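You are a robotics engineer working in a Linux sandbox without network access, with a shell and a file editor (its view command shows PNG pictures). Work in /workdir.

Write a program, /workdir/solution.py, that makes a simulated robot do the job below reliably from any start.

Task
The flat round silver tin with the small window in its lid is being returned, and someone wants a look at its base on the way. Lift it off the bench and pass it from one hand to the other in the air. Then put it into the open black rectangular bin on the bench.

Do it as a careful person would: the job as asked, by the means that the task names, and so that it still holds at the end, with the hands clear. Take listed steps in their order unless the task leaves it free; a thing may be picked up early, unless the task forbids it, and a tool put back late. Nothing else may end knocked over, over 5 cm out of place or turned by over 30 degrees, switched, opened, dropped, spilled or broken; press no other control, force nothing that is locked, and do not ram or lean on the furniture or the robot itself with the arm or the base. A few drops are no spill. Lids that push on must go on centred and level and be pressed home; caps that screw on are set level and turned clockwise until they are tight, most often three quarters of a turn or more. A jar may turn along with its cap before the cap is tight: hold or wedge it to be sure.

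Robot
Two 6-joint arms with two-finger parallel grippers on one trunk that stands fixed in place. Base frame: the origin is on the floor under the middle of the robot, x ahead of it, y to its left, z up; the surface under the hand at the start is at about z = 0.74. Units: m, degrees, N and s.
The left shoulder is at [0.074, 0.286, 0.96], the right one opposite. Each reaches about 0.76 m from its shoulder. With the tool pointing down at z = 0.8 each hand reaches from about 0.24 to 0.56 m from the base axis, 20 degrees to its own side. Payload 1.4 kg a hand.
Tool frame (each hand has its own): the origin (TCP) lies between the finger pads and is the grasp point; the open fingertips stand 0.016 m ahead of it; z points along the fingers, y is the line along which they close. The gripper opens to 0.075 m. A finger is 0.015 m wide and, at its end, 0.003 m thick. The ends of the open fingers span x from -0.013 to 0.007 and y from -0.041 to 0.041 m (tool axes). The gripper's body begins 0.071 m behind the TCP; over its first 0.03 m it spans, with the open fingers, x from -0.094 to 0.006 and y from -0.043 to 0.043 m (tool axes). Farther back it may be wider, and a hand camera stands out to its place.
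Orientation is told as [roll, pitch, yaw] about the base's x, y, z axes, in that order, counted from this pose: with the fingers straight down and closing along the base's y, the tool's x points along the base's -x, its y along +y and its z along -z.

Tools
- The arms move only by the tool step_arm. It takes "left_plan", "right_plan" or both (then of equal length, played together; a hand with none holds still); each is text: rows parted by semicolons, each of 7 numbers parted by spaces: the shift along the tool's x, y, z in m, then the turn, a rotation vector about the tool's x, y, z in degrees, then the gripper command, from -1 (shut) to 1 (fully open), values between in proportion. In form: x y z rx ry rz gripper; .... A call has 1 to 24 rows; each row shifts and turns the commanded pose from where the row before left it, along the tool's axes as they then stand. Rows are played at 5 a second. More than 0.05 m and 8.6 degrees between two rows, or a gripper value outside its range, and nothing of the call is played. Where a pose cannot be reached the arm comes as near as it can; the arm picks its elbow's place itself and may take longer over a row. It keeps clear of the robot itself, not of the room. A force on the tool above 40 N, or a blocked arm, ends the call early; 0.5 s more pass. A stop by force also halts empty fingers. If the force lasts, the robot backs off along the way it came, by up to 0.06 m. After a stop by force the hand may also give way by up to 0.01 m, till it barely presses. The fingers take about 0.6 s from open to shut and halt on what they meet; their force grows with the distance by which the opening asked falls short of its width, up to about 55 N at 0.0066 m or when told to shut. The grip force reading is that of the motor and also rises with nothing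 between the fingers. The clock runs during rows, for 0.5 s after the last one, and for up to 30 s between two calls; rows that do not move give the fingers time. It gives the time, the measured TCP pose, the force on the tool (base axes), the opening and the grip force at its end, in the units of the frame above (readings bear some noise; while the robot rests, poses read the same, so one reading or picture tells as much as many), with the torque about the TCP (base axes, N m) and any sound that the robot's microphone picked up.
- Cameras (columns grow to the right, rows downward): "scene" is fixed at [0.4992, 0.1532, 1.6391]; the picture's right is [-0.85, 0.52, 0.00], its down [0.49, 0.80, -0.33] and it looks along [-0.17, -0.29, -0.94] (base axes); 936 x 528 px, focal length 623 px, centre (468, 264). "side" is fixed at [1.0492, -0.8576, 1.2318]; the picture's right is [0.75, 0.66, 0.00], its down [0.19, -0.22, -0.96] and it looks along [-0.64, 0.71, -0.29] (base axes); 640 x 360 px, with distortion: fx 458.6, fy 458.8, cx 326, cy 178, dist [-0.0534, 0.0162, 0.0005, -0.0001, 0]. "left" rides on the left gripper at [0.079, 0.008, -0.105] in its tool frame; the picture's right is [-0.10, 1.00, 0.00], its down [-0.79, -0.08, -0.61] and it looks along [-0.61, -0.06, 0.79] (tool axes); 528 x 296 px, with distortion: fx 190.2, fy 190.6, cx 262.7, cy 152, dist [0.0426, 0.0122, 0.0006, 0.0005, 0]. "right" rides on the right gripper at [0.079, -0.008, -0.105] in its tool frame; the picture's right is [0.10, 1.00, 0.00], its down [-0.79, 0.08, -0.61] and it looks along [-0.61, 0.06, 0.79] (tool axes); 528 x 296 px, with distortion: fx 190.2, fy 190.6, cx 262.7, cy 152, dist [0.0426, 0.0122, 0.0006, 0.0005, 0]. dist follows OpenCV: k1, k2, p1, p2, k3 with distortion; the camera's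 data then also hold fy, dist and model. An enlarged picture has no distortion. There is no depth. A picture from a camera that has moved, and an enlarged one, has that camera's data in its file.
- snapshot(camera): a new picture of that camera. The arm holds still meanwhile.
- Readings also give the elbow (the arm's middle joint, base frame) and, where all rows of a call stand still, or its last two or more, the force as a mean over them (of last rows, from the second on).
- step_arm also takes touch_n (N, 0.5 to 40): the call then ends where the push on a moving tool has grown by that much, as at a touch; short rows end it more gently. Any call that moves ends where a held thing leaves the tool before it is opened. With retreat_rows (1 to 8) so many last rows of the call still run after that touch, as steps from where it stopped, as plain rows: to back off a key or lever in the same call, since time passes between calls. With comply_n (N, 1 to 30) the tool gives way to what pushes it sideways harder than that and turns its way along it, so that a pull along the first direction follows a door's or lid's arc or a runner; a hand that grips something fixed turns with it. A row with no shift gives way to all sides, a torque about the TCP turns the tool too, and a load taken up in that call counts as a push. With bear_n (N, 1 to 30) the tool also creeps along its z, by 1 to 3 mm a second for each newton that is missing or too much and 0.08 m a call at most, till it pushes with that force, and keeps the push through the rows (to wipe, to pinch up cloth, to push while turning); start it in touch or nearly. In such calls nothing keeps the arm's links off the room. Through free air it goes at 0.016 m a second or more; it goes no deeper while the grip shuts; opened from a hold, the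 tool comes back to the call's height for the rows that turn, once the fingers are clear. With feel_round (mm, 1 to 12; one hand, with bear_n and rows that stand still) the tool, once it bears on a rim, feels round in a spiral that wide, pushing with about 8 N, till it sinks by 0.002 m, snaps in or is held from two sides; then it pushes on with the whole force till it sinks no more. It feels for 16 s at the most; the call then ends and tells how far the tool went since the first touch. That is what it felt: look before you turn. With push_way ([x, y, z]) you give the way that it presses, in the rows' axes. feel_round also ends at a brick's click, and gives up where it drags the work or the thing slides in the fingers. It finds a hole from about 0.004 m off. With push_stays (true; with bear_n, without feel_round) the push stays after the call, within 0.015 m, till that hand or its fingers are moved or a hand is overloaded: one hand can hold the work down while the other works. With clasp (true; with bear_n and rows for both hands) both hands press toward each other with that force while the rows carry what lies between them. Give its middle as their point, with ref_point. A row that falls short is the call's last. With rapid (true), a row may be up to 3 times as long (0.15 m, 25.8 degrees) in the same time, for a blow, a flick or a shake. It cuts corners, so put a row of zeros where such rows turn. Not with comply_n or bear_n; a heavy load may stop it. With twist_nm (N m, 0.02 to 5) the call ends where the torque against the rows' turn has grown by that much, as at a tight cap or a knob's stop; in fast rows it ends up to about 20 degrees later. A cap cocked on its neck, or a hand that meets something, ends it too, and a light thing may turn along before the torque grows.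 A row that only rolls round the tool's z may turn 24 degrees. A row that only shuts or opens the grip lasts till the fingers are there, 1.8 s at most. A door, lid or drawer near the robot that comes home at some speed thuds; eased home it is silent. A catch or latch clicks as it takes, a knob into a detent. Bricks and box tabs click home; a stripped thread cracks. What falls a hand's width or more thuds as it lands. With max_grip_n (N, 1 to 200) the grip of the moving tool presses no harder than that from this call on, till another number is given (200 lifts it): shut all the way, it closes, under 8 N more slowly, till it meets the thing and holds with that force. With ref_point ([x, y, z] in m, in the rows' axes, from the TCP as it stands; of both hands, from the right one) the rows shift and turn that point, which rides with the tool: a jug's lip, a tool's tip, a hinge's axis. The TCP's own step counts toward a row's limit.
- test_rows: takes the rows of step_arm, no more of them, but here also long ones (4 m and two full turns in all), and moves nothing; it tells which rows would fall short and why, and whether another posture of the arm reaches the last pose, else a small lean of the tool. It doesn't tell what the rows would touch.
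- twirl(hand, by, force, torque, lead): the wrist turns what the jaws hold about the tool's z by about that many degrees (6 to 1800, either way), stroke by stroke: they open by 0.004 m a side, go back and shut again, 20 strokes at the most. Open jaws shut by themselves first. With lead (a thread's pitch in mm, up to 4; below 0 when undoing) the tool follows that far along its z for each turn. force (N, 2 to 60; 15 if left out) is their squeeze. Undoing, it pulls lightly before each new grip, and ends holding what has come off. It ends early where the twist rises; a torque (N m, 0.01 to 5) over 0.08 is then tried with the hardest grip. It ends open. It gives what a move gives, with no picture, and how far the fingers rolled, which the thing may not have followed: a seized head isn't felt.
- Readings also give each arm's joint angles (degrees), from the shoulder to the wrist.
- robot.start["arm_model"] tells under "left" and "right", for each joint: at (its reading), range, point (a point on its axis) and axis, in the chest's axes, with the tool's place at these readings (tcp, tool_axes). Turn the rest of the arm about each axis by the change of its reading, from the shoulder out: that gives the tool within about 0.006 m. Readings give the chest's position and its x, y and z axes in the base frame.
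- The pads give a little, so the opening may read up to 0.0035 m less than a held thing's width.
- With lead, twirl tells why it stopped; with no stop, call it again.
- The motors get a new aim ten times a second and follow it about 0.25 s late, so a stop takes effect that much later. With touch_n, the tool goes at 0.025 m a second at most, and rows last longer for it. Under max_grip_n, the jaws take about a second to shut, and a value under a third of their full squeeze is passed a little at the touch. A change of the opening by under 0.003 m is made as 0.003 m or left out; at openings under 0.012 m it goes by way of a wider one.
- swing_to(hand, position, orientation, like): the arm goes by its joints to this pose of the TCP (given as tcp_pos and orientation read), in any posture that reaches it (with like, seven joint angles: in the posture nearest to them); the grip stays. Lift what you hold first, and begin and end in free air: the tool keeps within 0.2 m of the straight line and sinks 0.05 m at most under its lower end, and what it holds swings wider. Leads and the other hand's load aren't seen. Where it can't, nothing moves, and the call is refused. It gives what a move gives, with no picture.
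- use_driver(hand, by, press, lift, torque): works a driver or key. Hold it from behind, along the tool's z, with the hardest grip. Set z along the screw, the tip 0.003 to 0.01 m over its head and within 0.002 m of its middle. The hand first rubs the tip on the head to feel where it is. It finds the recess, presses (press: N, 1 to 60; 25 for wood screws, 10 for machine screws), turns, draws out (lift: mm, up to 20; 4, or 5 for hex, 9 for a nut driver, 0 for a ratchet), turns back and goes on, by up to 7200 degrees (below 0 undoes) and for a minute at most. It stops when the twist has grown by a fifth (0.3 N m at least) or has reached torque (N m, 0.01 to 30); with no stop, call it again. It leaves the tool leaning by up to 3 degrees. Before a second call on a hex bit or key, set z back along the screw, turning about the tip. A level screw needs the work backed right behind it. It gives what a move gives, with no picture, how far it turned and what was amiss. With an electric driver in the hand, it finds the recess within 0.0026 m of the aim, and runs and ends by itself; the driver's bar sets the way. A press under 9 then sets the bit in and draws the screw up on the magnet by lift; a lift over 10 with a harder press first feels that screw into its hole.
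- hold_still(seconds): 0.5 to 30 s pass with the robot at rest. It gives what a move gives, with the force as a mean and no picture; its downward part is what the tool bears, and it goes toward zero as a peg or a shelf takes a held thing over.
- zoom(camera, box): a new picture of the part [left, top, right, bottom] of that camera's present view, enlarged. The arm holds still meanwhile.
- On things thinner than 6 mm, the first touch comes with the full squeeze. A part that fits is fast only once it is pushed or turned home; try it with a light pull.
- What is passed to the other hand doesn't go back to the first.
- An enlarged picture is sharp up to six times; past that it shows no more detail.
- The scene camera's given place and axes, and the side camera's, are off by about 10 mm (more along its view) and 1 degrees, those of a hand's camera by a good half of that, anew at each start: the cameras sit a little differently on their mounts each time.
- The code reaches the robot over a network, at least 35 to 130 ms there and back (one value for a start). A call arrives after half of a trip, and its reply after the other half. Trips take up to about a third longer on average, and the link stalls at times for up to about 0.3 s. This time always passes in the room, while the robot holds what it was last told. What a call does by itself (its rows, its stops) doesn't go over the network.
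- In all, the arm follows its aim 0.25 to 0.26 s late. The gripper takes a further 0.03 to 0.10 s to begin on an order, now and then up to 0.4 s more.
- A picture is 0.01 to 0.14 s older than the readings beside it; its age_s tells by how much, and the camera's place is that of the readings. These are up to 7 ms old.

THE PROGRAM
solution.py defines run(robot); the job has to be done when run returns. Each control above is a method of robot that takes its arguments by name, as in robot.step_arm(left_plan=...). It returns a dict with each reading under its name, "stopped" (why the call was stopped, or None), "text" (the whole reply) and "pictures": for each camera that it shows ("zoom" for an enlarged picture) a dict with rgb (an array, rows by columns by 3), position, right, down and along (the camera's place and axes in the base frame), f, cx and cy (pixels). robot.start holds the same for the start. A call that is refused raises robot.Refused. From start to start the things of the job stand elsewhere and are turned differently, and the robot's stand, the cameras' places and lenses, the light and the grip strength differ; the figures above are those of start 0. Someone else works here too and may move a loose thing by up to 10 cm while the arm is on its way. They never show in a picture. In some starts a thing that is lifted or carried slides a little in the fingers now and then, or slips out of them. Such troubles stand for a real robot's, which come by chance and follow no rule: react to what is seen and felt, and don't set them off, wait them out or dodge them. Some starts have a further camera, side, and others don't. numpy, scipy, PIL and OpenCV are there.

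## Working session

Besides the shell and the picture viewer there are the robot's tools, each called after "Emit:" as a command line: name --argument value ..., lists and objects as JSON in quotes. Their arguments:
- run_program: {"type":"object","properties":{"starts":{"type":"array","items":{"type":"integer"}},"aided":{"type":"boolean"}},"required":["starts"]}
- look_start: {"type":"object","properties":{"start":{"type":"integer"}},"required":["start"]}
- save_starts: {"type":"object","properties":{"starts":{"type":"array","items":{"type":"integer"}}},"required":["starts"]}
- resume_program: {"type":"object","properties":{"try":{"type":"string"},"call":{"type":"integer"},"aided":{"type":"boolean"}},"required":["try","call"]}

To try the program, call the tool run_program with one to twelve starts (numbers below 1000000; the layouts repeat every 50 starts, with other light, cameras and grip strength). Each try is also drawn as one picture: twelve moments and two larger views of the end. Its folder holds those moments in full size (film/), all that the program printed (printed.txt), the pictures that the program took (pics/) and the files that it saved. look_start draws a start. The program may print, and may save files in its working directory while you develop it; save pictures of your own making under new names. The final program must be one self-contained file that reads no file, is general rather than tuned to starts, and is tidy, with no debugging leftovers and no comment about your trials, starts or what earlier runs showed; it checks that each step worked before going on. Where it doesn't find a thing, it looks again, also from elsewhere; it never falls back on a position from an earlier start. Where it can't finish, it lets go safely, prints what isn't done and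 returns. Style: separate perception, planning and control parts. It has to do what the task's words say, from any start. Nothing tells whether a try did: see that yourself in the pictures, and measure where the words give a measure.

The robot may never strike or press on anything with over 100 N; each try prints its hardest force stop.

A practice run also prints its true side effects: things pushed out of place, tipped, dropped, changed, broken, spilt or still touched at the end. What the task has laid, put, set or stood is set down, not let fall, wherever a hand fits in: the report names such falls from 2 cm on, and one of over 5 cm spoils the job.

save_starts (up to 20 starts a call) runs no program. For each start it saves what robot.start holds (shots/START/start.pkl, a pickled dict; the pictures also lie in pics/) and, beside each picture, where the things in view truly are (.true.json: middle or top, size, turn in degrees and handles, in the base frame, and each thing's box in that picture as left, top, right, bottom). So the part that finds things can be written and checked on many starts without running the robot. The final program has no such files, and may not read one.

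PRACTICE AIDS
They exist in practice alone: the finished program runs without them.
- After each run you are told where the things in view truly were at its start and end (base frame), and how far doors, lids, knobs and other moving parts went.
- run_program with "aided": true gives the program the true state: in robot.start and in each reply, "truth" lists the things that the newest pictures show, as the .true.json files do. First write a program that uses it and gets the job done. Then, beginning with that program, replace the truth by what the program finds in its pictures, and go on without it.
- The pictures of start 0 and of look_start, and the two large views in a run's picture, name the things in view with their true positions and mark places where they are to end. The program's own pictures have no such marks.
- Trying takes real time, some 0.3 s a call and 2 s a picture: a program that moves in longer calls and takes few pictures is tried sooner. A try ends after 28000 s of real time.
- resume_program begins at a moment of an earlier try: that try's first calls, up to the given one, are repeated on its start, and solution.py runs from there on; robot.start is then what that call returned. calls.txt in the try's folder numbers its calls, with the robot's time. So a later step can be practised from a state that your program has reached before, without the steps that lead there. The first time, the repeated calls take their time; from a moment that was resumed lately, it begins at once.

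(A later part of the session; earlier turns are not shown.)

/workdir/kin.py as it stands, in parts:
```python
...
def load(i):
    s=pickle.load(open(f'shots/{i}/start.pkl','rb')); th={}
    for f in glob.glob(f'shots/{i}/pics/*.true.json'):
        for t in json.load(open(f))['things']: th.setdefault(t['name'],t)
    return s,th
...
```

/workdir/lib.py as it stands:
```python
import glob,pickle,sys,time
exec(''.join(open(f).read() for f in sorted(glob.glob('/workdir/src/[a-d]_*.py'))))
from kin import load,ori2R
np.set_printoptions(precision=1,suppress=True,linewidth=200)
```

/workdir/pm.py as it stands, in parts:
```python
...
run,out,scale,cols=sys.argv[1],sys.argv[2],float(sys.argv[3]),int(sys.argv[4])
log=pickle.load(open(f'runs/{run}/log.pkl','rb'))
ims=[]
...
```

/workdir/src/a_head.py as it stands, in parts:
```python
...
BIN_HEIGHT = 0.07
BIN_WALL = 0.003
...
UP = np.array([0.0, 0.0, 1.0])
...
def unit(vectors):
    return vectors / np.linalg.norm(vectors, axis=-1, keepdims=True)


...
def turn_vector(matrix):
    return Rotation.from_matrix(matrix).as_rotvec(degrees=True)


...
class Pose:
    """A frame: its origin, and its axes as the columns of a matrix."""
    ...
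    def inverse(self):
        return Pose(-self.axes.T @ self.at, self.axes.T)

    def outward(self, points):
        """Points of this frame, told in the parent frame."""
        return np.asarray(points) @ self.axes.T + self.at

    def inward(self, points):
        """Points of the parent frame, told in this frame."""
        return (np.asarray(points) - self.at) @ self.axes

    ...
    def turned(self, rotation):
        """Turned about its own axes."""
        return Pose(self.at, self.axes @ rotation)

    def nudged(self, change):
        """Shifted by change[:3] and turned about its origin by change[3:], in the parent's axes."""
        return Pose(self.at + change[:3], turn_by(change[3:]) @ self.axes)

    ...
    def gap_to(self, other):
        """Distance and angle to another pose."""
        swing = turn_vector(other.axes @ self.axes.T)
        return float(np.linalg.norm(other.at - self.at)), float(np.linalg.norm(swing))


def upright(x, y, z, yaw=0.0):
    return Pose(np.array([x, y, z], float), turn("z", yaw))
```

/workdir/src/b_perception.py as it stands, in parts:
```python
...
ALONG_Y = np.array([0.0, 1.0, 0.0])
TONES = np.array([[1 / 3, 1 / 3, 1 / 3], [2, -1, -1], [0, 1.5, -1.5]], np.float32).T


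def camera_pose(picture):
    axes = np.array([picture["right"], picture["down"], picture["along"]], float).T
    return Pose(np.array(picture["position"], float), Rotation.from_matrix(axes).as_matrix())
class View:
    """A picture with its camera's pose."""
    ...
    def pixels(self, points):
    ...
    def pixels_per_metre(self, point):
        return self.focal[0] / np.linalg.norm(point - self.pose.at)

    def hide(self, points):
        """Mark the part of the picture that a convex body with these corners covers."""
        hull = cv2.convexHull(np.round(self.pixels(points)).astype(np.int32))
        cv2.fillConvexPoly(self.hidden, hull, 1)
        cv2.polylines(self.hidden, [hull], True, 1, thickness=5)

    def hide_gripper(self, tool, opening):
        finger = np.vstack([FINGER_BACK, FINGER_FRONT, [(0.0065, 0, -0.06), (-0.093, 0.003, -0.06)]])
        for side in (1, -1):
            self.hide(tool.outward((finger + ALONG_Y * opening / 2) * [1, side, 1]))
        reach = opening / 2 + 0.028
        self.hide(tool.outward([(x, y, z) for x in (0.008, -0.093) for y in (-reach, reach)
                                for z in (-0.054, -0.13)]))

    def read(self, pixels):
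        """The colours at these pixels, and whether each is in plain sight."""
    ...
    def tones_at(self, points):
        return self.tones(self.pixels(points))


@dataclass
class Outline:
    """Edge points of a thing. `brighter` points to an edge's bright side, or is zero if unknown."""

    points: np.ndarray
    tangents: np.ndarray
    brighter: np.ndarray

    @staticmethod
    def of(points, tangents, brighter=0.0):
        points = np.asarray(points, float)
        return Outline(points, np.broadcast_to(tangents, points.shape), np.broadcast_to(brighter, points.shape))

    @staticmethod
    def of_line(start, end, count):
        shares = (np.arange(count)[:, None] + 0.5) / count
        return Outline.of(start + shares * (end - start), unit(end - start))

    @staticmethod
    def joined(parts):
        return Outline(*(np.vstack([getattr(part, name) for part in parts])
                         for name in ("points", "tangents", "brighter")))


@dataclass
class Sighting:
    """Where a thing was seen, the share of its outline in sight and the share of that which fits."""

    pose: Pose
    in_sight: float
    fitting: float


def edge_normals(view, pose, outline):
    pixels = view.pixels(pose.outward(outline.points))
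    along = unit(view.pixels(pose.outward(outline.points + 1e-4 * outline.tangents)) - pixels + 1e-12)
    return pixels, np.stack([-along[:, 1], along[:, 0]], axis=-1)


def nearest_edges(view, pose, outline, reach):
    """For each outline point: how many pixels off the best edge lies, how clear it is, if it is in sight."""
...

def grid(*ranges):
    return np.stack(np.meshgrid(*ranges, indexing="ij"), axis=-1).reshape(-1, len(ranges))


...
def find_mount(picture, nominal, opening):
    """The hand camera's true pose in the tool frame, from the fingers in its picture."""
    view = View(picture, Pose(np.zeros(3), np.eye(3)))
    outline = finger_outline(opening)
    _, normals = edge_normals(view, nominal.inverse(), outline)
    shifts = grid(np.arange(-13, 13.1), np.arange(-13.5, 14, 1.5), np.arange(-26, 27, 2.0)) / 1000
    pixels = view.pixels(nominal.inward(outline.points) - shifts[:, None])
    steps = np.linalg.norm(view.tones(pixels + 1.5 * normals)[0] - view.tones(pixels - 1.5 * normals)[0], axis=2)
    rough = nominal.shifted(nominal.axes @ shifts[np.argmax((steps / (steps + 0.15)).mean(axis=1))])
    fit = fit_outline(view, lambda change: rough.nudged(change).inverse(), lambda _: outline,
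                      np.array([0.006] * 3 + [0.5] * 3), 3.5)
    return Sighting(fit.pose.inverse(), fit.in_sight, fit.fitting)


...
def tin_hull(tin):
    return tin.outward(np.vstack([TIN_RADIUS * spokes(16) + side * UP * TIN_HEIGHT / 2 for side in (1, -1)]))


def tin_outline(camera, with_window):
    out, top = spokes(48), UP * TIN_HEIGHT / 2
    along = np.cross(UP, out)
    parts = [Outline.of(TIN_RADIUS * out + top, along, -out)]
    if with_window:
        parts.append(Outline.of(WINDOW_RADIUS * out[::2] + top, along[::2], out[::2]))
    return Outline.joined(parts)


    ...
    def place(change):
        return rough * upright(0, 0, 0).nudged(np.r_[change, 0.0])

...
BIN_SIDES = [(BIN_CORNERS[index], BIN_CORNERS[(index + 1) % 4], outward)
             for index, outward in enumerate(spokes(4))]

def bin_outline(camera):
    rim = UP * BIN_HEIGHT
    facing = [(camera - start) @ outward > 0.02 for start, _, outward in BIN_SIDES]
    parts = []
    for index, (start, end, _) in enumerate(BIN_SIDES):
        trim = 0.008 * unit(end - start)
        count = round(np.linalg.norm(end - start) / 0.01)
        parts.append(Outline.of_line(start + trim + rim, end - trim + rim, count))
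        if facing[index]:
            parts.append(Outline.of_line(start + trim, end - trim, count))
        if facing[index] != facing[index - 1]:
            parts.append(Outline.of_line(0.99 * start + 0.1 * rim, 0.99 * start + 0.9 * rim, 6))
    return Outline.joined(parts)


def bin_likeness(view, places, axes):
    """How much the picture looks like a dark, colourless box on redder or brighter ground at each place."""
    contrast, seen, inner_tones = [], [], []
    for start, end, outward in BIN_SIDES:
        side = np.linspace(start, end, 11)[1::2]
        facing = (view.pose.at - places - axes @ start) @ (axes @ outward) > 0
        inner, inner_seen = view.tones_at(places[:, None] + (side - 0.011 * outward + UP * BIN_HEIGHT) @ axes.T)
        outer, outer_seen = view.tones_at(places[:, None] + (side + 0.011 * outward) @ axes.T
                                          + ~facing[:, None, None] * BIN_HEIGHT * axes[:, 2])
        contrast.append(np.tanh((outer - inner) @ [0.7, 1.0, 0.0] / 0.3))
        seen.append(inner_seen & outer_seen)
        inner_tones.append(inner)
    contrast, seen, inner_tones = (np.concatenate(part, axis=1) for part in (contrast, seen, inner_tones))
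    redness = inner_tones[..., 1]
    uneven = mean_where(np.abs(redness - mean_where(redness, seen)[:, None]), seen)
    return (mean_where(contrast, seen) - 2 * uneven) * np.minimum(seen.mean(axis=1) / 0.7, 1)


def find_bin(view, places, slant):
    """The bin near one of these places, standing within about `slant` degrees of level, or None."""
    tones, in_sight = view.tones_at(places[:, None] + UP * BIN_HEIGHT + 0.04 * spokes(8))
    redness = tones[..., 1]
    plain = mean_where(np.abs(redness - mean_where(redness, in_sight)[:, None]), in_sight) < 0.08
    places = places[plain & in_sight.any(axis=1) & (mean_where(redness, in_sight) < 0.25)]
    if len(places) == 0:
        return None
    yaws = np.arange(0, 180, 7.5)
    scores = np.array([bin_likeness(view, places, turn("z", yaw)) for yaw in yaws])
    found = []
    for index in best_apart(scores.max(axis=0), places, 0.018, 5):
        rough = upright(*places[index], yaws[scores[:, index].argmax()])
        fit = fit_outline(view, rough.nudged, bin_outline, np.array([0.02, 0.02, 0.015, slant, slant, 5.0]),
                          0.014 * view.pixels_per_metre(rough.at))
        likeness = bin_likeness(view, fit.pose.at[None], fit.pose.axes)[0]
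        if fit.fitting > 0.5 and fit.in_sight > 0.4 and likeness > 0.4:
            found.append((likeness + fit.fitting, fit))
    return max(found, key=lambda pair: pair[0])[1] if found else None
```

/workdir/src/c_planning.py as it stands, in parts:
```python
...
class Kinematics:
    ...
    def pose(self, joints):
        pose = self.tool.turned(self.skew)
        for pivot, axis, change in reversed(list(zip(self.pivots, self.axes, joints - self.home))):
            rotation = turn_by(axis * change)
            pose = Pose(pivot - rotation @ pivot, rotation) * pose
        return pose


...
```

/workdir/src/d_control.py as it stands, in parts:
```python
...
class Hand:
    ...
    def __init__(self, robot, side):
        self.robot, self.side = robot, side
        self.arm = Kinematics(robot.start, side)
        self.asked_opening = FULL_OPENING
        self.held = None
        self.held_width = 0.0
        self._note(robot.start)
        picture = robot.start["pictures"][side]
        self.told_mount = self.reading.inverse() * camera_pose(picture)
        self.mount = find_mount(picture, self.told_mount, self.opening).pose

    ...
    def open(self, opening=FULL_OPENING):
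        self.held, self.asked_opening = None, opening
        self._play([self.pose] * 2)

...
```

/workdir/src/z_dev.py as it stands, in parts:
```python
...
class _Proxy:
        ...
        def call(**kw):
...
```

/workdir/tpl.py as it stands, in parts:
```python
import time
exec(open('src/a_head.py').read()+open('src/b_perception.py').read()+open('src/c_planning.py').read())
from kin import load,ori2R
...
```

```bash
cd /workdir && cat > pm2.py <<'EOF'
"""pm2.py out cols scale run:call[:l,t,r,b] ..."""
import sys,pickle,numpy as np,cv2
out,cols,scale=sys.argv[1],int(sys.argv[2]),float(sys.argv[3]); ims=[]; L={}
for a in sys.argv[4:]:
    run,n=a.split(':')[:2]
    log=L.setdefault(run,None) or pickle.load(open(f'runs/{run}/log.pkl','rb')); L[run]=log
    for k,p in log[int(n)][2]['pictures'].items():
        im=cv2.resize(p['rgb'][...,::-1],(int(528*scale),int(296*scale)),interpolation=cv2.INTER_AREA).copy()
        cv2.putText(im,f'{run[4:]} {n}',(4,16),0,0.5,(0,255,255),1); ims.append(im)
while len(ims)%cols: ims.append(np.zeros_like(ims[0]))
cv2.imwrite(out,np.vstack([np.hstack(ims[i:i+cols]) for i in range(0,len(ims),cols)]))
EOF
for i in 4 6 7 8; do grep -E "snapshot|##" runs/006_start$i/dev.txt | grep -A1 "'left'" | grep -v '^--' | sed -E "s/snapshot \{'camera': 'left'\}//; s/hand=\((\[[^]]*\]).*skew/at \1 skew/; s/bin \[.*//" | tr -s ' ' | awk '/^ *[0-9]+ /{printf "\n%s", $0; next}{printf "%s",$0}' | cut -c1-230; echo; done
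```

```text
 24 tin [0.428, -0.036, 0.927] yaw -37.0 tilt 19 ## pass look at [ 402.6 46.5 1082.1] skew [0. 0. 0.] seen=None expected=([427.8 -31.2 935.8] z[ -3.9 -18.5 54.1] yaw 80)
 27 tin [0.428, -0.036, 0.927] yaw -37.0 tilt 19 
 29 tin [0.428, -0.036, 0.927] yaw -37.0 tilt 19 ## reached ok=True gap=[-5.2 -4.5 -0. ]
 31 tin [0.428, -0.036, 0.927] yaw -37.0 tilt 19 ## shut ok=True w=0.0248
 40 tin [0.406, 0.151, 0.897] yaw -19.0 tilt 62 ## bin look at [407.8 157.5 917.9] skew [0. 0. 0.] seen=([403.5 106.3 744. ] z[ 0.2 3.3 57.2] yaw 97) sight 0.52 fit 0.83
 44 tin [0.39, 0.113, 0.856] yaw -25.0 tilt 58 ## bin look at [390.7 117.8 876.2] skew [-3.3 -0.5 0.3] seen=([428.7 118.3 744.8] z[-4.2 -0.1 57.1] yaw 101) sight 0.56 fit 0.76
 51 tin [0.409, 0.092, 0.778] yaw -19.0 tilt 58 
 53 tin [0.406, 0.1, 0.776] yaw -25.0 tilt 45 
 56 tin [0.406, 0.097, 0.756] yaw -28.0 tilt 0 
 58 snapshot {'camera': 'scene'} tin [0.406, 0.097, 0.756] yaw -28.0 tilt 0 


 26 tin [0.425, -0.036, 0.934] yaw -23.0 tilt 21 ## pass look at [ 408. 47.7 1086.2] skew [0. 0. 0.] seen=None expected=([429.7 -29.9 939.2] z[ -3.3 -18.9 54. ] yaw 80)
 28 tin [0.426, -0.036, 0.934] yaw -23.0 tilt 21 
 31 tin [0.426, -0.036, 0.934] yaw -23.0 tilt 21 ## reached ok=True gap=[-3.9 -2.1 -1.6]
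 33 tin [0.426, -0.036, 0.934] yaw -23.0 tilt 21 ## shut ok=True w=0.0248
 41 tin [0.438, 0.039, 0.896] yaw -30.0 tilt 61 ## bin look at [442.9 43.5 914.5] skew [0. 0. 0.] seen=([465.6 29.2 744.8] z[ 2.1 5.2 57. ] yaw 111) sight 0.61 fit 0.57
 44 tin [0.444, 0.038, 0.859] yaw -31.0 tilt 56 ## bin look at [449.4 46. 877.1] skew [-5.6 -0.7 0.4] seen=([472. 46.9 744.9] z[ 0.4 0.7 57.3] yaw 110) sight 0.58 fit 0.52
 55 tin [0.446, 0.021, 0.78] yaw -31.0 tilt 55 
 57 tin [0.449, 0.026, 0.777] yaw -37.0 tilt 48 
 60 tin [0.451, 0.046, 0.756] yaw -42.0 tilt 0 
 62 snapshot {'camera': 'scene'} tin [0.451, 0.046, 0.756] yaw -42.0 tilt 0 


 28 tin [0.421, -0.022, 0.949] yaw 78.0 tilt 17 ## pass look at [ 404.9 48.8 1085.9] skew [0. 0. 0.] seen=None expected=([427.6 -29.7 939. ] z[ -3.9 -18.7 54. ] yaw 80)
 30 tin [0.421, -0.022, 0.949] yaw 78.0 tilt 17 
 33 tin [0.421, -0.022, 0.949] yaw 78.0 tilt 17 ## reached ok=True gap=[-6. -2.4 -0.1]
 35 tin [0.421, -0.022, 0.949] yaw 78.0 tilt 17 ## shut ok=True w=0.0249
 44 tin [0.453, 0.109, 0.87] yaw 168.0 tilt 39 ## bin look at [439.8 106.6 895.1] skew [0. 0. 0.] seen=([468.2 163.7 730.2] z[ 0.2 2.9 57.2] yaw 176) sight 0.75 fit 0.52
 47 tin [0.437, 0.16, 0.853] yaw 85.0 tilt 44 ## bin look at [439. 167.6 858.4] skew [ 0.1 -1.7 2.4] seen=([494.9 156.7 735.1] z[-6.4 -1.6 56.9] yaw 84) sight 0.65 fit 0.84


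 23 tin [0.429, -0.032, 0.935] yaw 166.0 tilt 21 ## pass look at [ 406.4 44.1 1089.6] skew [0. 0. 0.] seen=None expected=([429.3 -29.6 940.7] z[ -3.3 -19.3 53.8] yaw 80)
 25 tin [0.429, -0.032, 0.935] yaw 166.0 tilt 21 
 28 tin [0.429, -0.032, 0.936] yaw 166.0 tilt 21 ## reached ok=True gap=[-4. -4.6 -0.2]
 30 tin [0.429, -0.032, 0.936] yaw 166.0 tilt 21 ## shut ok=True w=0.0247
 38 tin [0.502, 0.116, 0.897] yaw 179.0 tilt 59 ## bin look at [500. 127.1 916.7] skew [0. 0. 0.] seen=([528.2 112.7 742.1] z[ 2. -0.1 57.3] yaw 99) sight 0.65 fit 0.82
 44 tin [0.513, 0.103, 0.853] yaw 179.0 tilt 60 ## bin look at [511.2 111.4 874.4] skew [ 0.4 -1.7 1. ] seen=([540.1 108.8 737.8] z[-2.5 -1. 57.2] yaw 102) sight 0.65 fit 0.95
 53 tin [0.514, 0.081, 0.783] yaw -176.0 tilt 61 
 55 tin [0.513, 0.089, 0.777] yaw -179.0 tilt 50 
 58 tin [0.516, 0.08, 0.756] yaw -178.0 tilt 0 
 60 snapshot {'camera': 'scene'} tin [0.516, 0.08, 0.756] yaw -178.0 tilt 0 
```

```bash
cd /workdir && python3 pm2.py viz/m.png 3 1 006_start4:24 006_start4:27 006_start4:29 006_start6:26 006_start6:28 006_start6:31 006_start7:28 006_start7:30 006_start7:33 006_start8:23 006_start8:25 006_start8:28 006_start4:5 006_start7:5 006_start8:5
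```

```text
(no output)
```

View /workdir/viz/m.png

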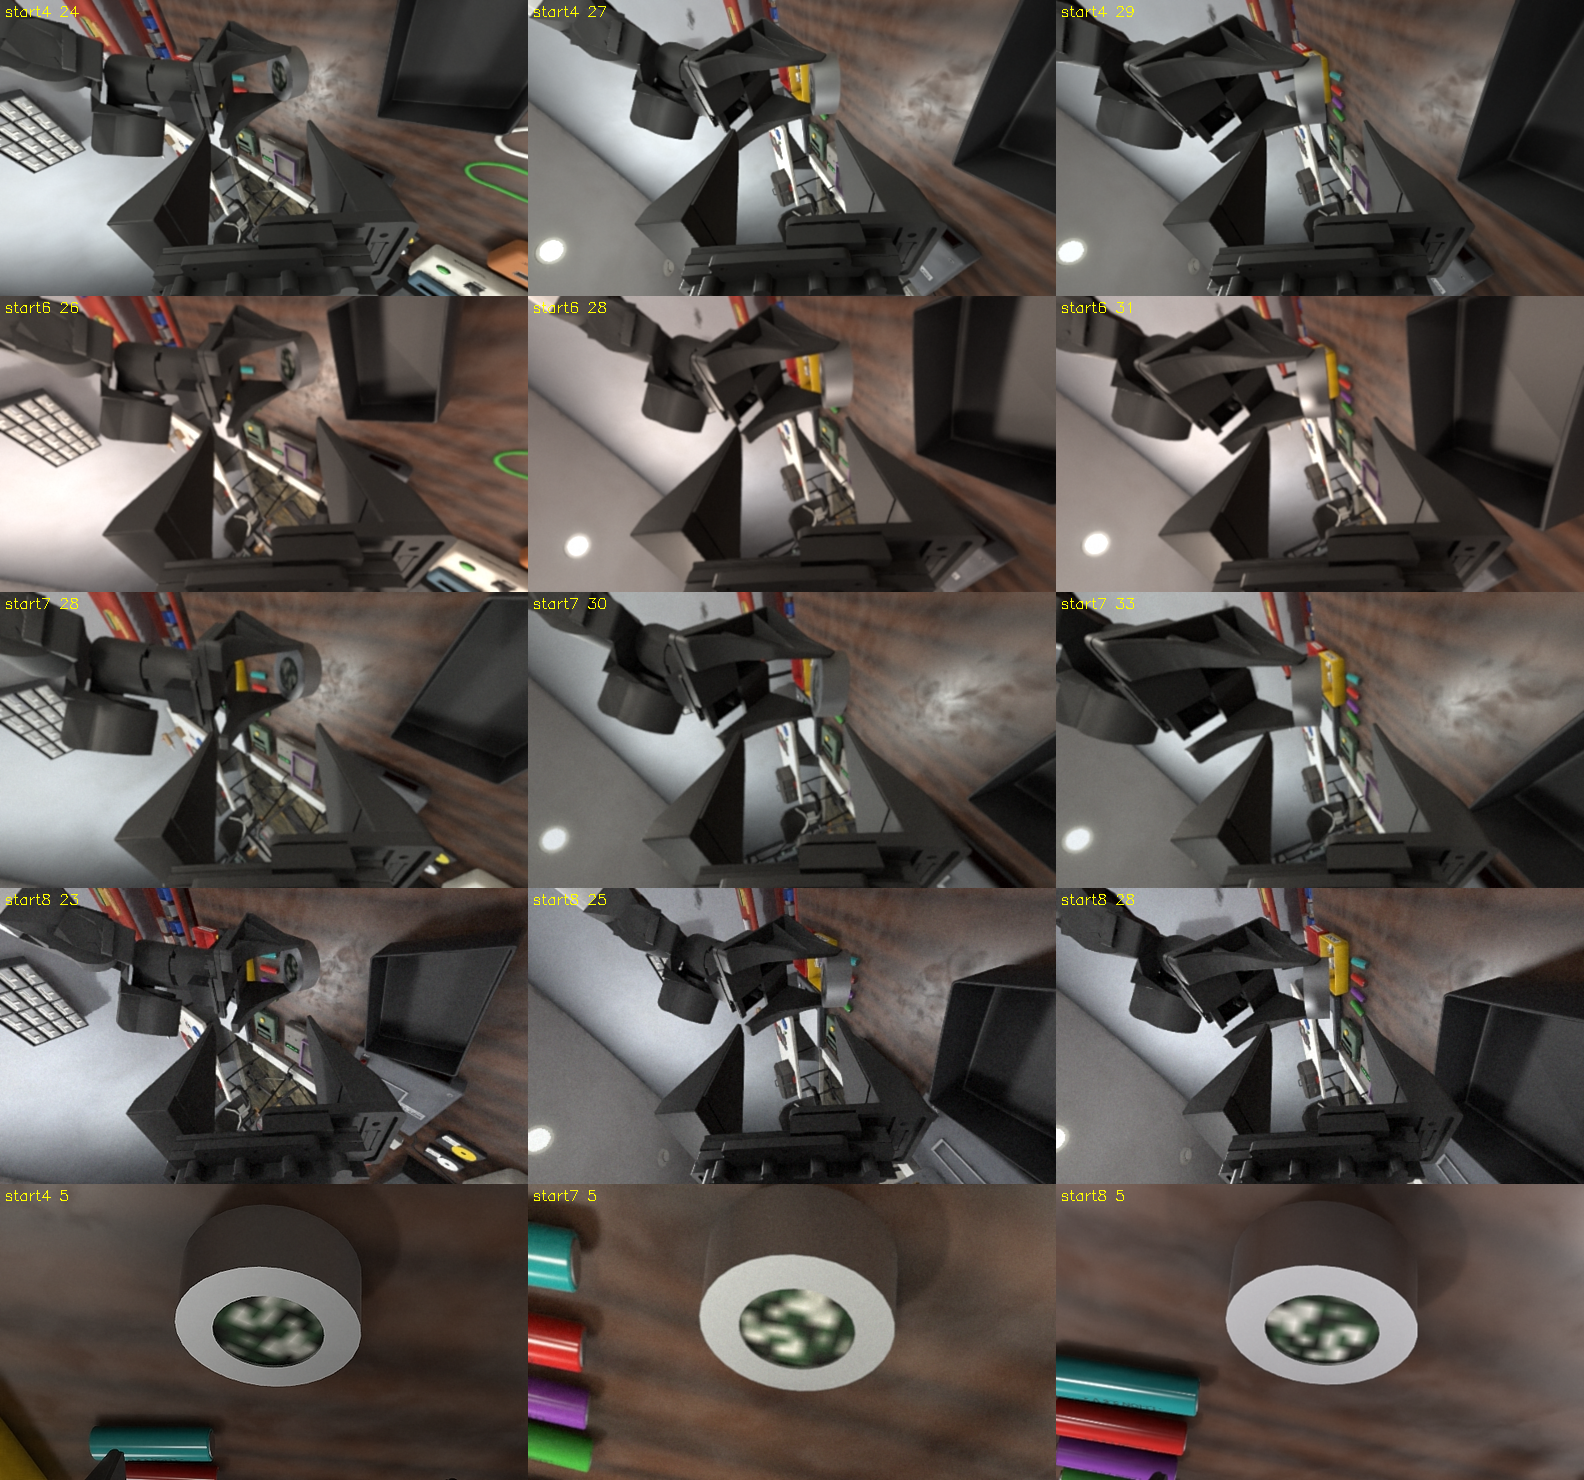

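```bash
cd /workdir && sed -i 's/^WINDOW_RADIUS = .*/WINDOW_RADIUS = 0.0198/' src/a_head.py && cat >> lib.py <<'EOF'
_cache={}
def load_run(run):
    if run not in _cache:
        if len(_cache)>3: _cache.clear()
        _cache[run]=(pickle.load(open(f'/workdir/runs/{run}/log.pkl','rb')),pickle.load(open(f'/workdir/runs/{run}/notes.pkl','rb')))
    return _cache[run]
def P(t): return None if t is None else Pose(t[0],t[1])
def truth(reply,name):
    for x in reply.get('truth') or []:
        if x['name']==name: return x
def hand_view(run,n,skew=True):
    log,notes=load_run(run)
    h=[v['hand'] for k,w,v in notes if k==n and w=='look'][0]
    tool=P(h['reading']).turned(h['skew'] if skew else np.eye(3)); pic=list(log[n][2]['pictures'].values())[0]
    v=View(pic,tool*P(h['mount'])); v.hide_gripper(tool,h['opening'])
    return v,tool,h,pic
def draw(pic,view,items,scale=1,box=None):
    im=cv2.resize(pic['rgb'][...,::-1],None,fx=scale,fy=scale,interpolation=cv2.INTER_CUBIC).copy()
    for pts,col in items:
        for u in view.pixels(pts): cv2.circle(im,(int((u[0]+.5)*scale),int((u[1]+.5)*scale)),1,col,-1)
    if box is not None:
        c,r=box; im=cv2.getRectSubPix(im,(int(2*r*scale),int(2*r*scale)),(float(c[0]*scale),float(c[1]*scale)))
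    return im
def sheet(ims,cols,out='/workdir/viz/m.png'):
    while len(ims)%cols: ims.append(np.zeros_like(ims[0]))
    cv2.imwrite(out,np.vstack([np.hstack(ims[i:i+cols]) for i in range(0,len(ims),cols)]))
def label(im,t): cv2.putText(im,str(t),(4,14),0,0.45,(0,255,255),1); return im
EOF
cat > t7.py <<'EOF'
from lib import *
ims=[]
for i in (4,6,7,8):
    run=f'006_start{i}'; log,notes=load_run(run)
    for n,w,v in notes:
        if w=='bin look':
            view,tool,h,pic=hand_view(run,n); B=P(v['seen'])
            im=draw({'rgb':(255*(pic['rgb']/255.)**0.6).astype(np.uint8)},view,[(B.outward(bin_outline(B.inward(view.pose.at)).points),(0,255,0))],1.4)
            ims.append(label(im,(i,n)))
sheet(ims,2)
EOF
python3 t7.py
```

```text
(no output)
```

View /workdir/viz/m.png

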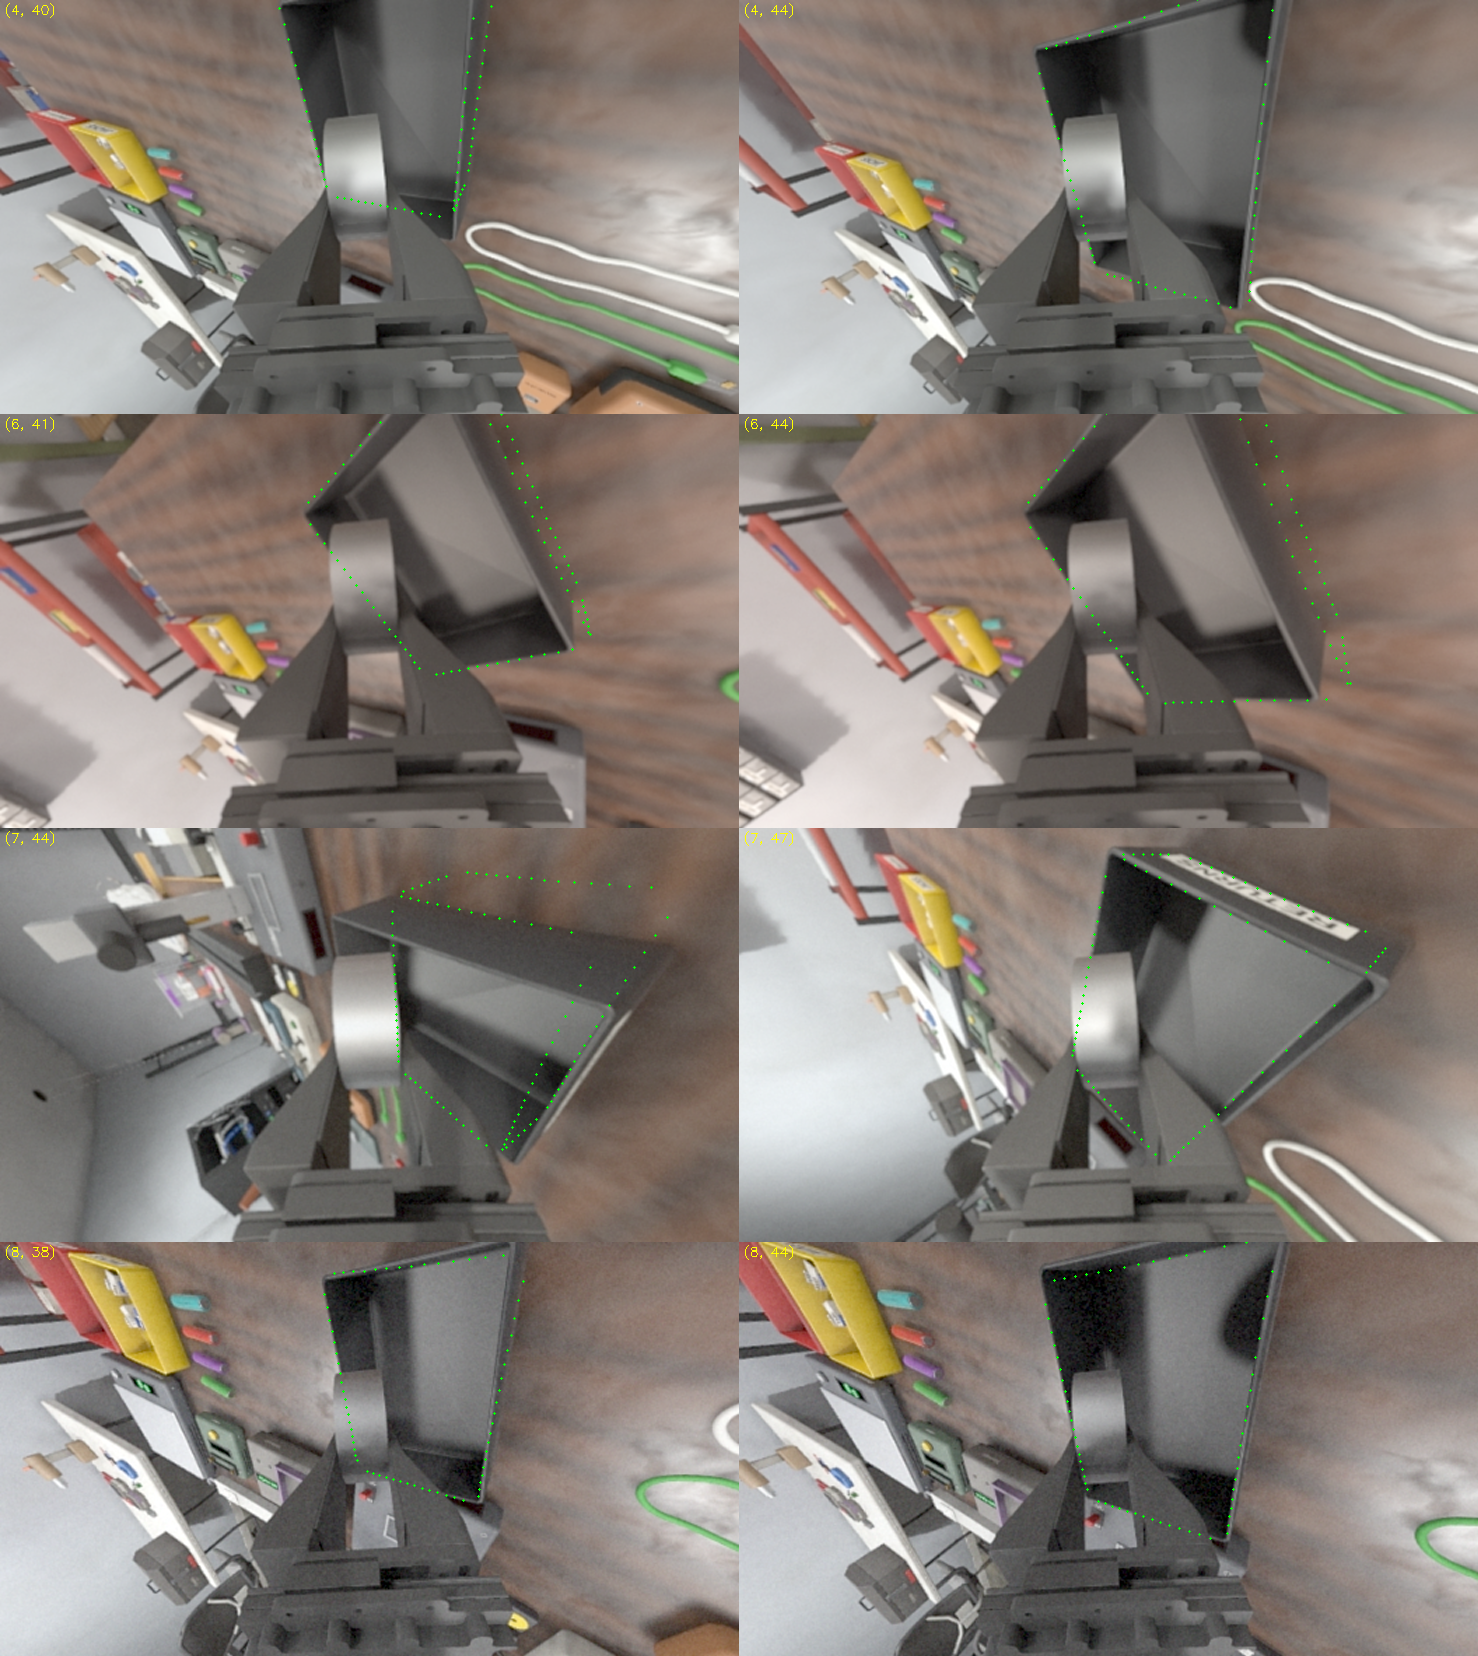

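```bash
cd /workdir && python3 - <<'EOF'
p='src/b_perception.py'; s=open(p).read()
a=s.index('@dataclass\nclass Outline'); b=s.index('def grid(')
s=s[:a]+'''@dataclass
class Outline:
    """Edge points of a thing. `rising` points to the side of an edge that has more of the tone `cue`."""

    points: np.ndarray
    tangents: np.ndarray
    rising: np.ndarray
    cue: np.ndarray

    @staticmethod
    def of(points, tangents, rising=0.0, cue=ANY_TONE):
        return Outline(*np.broadcast_arrays(np.asarray(points, float), tangents, rising, cue))

    @staticmethod
    def of_line(start, end, count, rising=0.0, cue=ANY_TONE):
        shares = (np.arange(count)[:, None] + 0.5) / count
        return Outline.of(start + shares * (end - start), unit(end - start), rising, cue)

    @staticmethod
    def joined(parts):
        return Outline(*(np.vstack([getattr(part, name) for part in parts])
                         for name in ("points", "tangents", "rising", "cue")))


@dataclass
class Sighting:
    """Where a thing was seen, the share of its outline in sight and the share of that which fits."""

    pose: Pose
    in_sight: float
    fitting: float


def edge_directions(view, pose, outline):
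    """The outline's pixels, with the directions along it and across it (to the rising side)."""
    pixels = view.pixels(pose.outward(outline.points))
    along = unit(view.pixels(pose.outward(outline.points + 1e-4 * outline.tangents)) - pixels + 1e-12)
    across = np.stack([-along[:, 1], along[:, 0]], axis=-1)
    rising = view.pixels(pose.outward(outline.points + 1e-4 * outline.rising)) - pixels
    return pixels, along, np.where((rising * across).sum(axis=1, keepdims=True) < 0, -across, across)


def nearby_edges(view, pose, outline, reach):
    """For each outline point, its few best edges: how many pixels off they lie and how clear they are."""
    pixels, along, across = edge_directions(view, pose, outline)
    offsets = np.arange(-np.ceil(reach) - 1.25, np.ceil(reach) + 1.3, 0.25)
    line = pixels[:, None] + offsets[:, None] * across[:, None]
    colours = np.mean([view.read(line + aside * along[:, None])[0] for aside in (-1.5, 0, 1.5)], axis=0)
    steps = np.log(colours[:, 8:] / colours[:, :-8]) @ TONES
    linear = (colours[:, 8:] - colours[:, :-8]).mean(axis=2) / colours.mean(axis=(1, 2))[:, None]
    steps[..., 0] = linear
    strength = np.where(outline.cue.any(axis=1)[:, None], np.einsum("pkt,pt->pk", steps, outline.cue),
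                        np.linalg.norm(steps, axis=2))
    middle = np.maximum(strength[:, 1:-1], 0)
    peaks = middle * (middle >= strength[:, 2:]) * (middle > strength[:, :-2]) * view.read(line[:, 5:-5])[1]
    best = np.argsort(-peaks, axis=1)[:, :6]
    peaks = np.take_along_axis(peaks, best, axis=1)
    return offsets[5:-5][best], peaks ** 2 / (peaks ** 2 + FAINT_EDGE ** 2)


def best_step(slopes, offsets, clearness, changes, reach, tries):
    """The step in the fitted values that lays most outline points on edges, sought from many beginnings."""
    size = slopes.shape[1]
    narrowing = np.linalg.cholesky(np.linalg.inv(np.eye(size) + 0.5 * slopes.T @ slopes / len(slopes) / reach ** 2))
    steps = np.random.default_rng(0).normal(size=(tries, size)) @ narrowing.T
    steps[0] = 0
    for blur in np.r_[np.geomspace(max(reach / 3, 0.8), 0.8, 8), 0.8]:
        misses = offsets - (steps @ slopes.T)[..., None]
        pulls = clearness / (1 + (misses / blur) ** 2) ** 2
        chosen = pulls.argmax(axis=2)[..., None]
        weights = np.take_along_axis(pulls, chosen, axis=2)[..., 0] / (2 * blur ** 2)
        aims = np.take_along_axis(np.broadcast_to(offsets, misses.shape), chosen, axis=2)[..., 0]
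        stiffness = (slopes.T * weights[:, None]) @ slopes + np.eye(size)
        steps = np.linalg.solve(stiffness, ((weights * aims) @ slopes - changes)[..., None])[..., 0]
    support = (clearness / (1 + (offsets - (steps @ slopes.T)[..., None]) ** 2)).max(axis=2).sum(axis=1)
    return steps[np.argmax(support - ((changes + steps) ** 2).sum(axis=1))]


def fit_outline(view, place, outline_from, spread, reach):
    """Robust fit of a thing's outline to the edges within `reach` pixels of it.

    `place` gives the thing's pose for a vector of changes whose likely sizes are `spread`;
    `outline_from` gives its outline for the camera's position in the thing's frame.
    """
    changes = np.zeros(len(spread))
    for window, tries in ((reach, 150), (reach / 2, 60), (3.0, 20), (2.0, 1)):
        pose = place(changes * spread)
        outline = outline_from(pose.inward(view.pose.at))
        pixels, _, across = edge_directions(view, pose, outline)
        slopes = np.stack([
            ((view.pixels(place((changes + 0.01 * step) * spread).outward(outline.points)) - pixels)
             * across).sum(axis=1) / 0.01 for step in np.eye(len(spread))], axis=1)
        changes += best_step(slopes, *nearby_edges(view, pose, outline, max(window, 2.0)), changes, window, tries)
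    pose = place(changes * spread)
    outline = outline_from(pose.inward(view.pose.at))
    offsets, clearness = nearby_edges(view, pose, outline, 2.0)
    in_sight = view.tones_at(pose.outward(outline.points))[1]
    fits = in_sight & ((np.abs(offsets) <= 1.25) & (clearness > 0.3)).any(axis=1)
    return Sighting(pose, float(in_sight.mean()), float(fits.sum() / max(in_sight.sum(), 1)))


'''+s[b:]
s=s.replace('''np.float32).T

''','''np.float32).T
ANY_TONE, BRIGHTNESS, REDNESS = np.zeros(3), np.array([1.0, 0.0, 0.0]), np.array([0.0, 1.0, 0.0])
FAINT_EDGE = 0.1

''',1)
s=s.replace("_, normals = edge_normals(view, nominal.inverse(), outline)","normals = edge_directions(view, nominal.inverse(), outline)[2]")
s=s.replace("along, -out)]","along, -out, BRIGHTNESS)]").replace("along[::2], out[::2]))","along[::2], out[::2], BRIGHTNESS))")
a=s.index('def bin_outline'); b=s.index('def bin_likeness')
s=s[:a]+'''def bin_outline(camera):
    """The bin's silhouette, with the redder bench beyond it, and the edges of its lighter rim."""
    rim = UP * BIN_HEIGHT
    facing = [(camera - start) @ outward > 0 for start, _, outward in BIN_SIDES]
    parts = []
    for index, (start, end, outward) in enumerate(BIN_SIDES):
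        trim = 0.008 * unit(end - start)
        first, last = start + trim, end - trim
        count = round(np.linalg.norm(end - start) / 0.008)
        foot = 0 if facing[index] else rim
        parts.append(Outline.of_line(first + foot, last + foot, count, outward, REDNESS))
        if facing[index]:
            parts.append(Outline.of_line(first + rim, last + rim, count // 2, -outward, BRIGHTNESS))
        else:
            inner = rim - BIN_WALL * outward
            parts.append(Outline.of_line(first + inner, last + inner, count // 2, outward, BRIGHTNESS))
        if facing[index] != facing[index - 1]:
            corner = start - 0.001 * np.sign(start)
            beyond = np.sign(start)
            parts.append(Outline.of_line(corner + 0.1 * rim, corner + 0.9 * rim, 7, beyond, REDNESS))
    return Outline.joined(parts)


def fit_bin(view, rough, shift, slant):
    """The bin within about `shift` of a rough pose and `slant` degrees of level."""
    return fit_outline(view, rough.nudged, bin_outline, np.array([shift, shift, min(shift, 0.015), slant, slant, 4.0]),
                       2 * shift * view.pixels_per_metre(rough.at))


'''+s[b:]
s=s.replace('''        fit = fit_outline(view, rough.nudged, bin_outline, np.array([0.02, 0.02, 0.015, slant, slant, 5.0]),
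                          0.014 * view.pixels_per_metre(rough.at))
''','''        fit = fit_bin(view, rough, 0.015, slant)
''')
open(p,'w').write(s)
EOF
cat > t7.py <<'EOF'
from lib import *
ims=[]; rng=np.random.default_rng(1)
for i in (4,6,7,8):
    run=f'006_start{i}'; log,notes=load_run(run)
    for n,w,v in notes:
        if w=='bin look':
            view,tool,h,pic=hand_view(run,n,False); view.hide(tin_hull(tool*P(h['held'])))
            b=truth(log[n][2],'returns bin'); T=upright(*b['centre'][:2],.74,b['yaw'])
            t=time.process_time(); fits=[fit_bin(view,T.nudged(rng.normal(size=6)*[.012,.012,.003,0,0,2]),0.015,3.5) for _ in range(8)]
            f=max(fits,key=lambda f:f.fitting); B=f.pose
            print(i,n,'err',(B.at-T.at)*1e3,turn_vector(B.axes@T.axes.T),'sight %.2f'%f.in_sight,'fit',np.array([100*g.fitting for g in fits]).astype(int),'gap',np.array([1e3*g.pose.gap_to(B)[0] for g in fits]).astype(int),'%.2fs'%((time.process_time()-t)/8))
            im=draw({'rgb':(255*(pic['rgb']/255.)**0.6).astype(np.uint8)},view,[(B.outward(bin_outline(B.inward(view.pose.at)).points),(0,255,0))],1.4)
            ims.append(label(im,(i,n)))
sheet(ims,2)
EOF
python3 t7.py
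```

```text
4 40 err [ 6.7 -8.7  3.4] [-2.8 -0.5  1.5] sight 0.44 fit [75 75 75 80 69 66 75 75] gap [ 2  2  2  0 42  7  2  2] 0.06s
4 44 err [ 4.7 -8.8  5.8] [-2.2 -3.   1.4] sight 0.55 fit [91 89 86 81 90 86 80 91] gap [0 3 3 6 2 3 7 0] 0.05s
6 41 err [-0.3 -4.7  1.6] [-0.4 -1.4  2.2] sight 0.58 fit [80 80 79 80 80 80 80 80] gap [0 0 0 0 0 0 0 0] 0.05s
6 44 err [-0.4 -2.6  2. ] [-0.5 -0.8  2.3] sight 0.55 fit [83 81 84 83 84 83 83 80] gap [0 0 0 0 0 0 0 0] 0.05s
7 44 err [ 3.4 -9.8 20.8] [-0.8 -3.8  2. ] sight 0.61 fit [40 80 79 80 80 79 79 79] gap [11  0  0  0  0  0  0  0] 0.06s
7 47 err [ 8.  -0.6  1. ] [-2.5 -5.4  0. ] sight 0.56 fit [74 42 75 80 77 74 81 74] gap [ 5 16  5  0  0  5  0  5] 0.06s
8 38 err [7.1 0.4 3.4] [ 0.5 -2.6 -1.2] sight 0.61 fit [78 79 80 72 79 62 78 74] gap [0 0 0 4 0 3 0 4] 0.06s
8 44 err [ 4.9 -1.8  3.6] [ 0.8 -2.2 -1.4] sight 0.58 fit [23 72 74 73 73 75 73 73] gap [30 16  0  0  0  0  0  0] 0.05s
```

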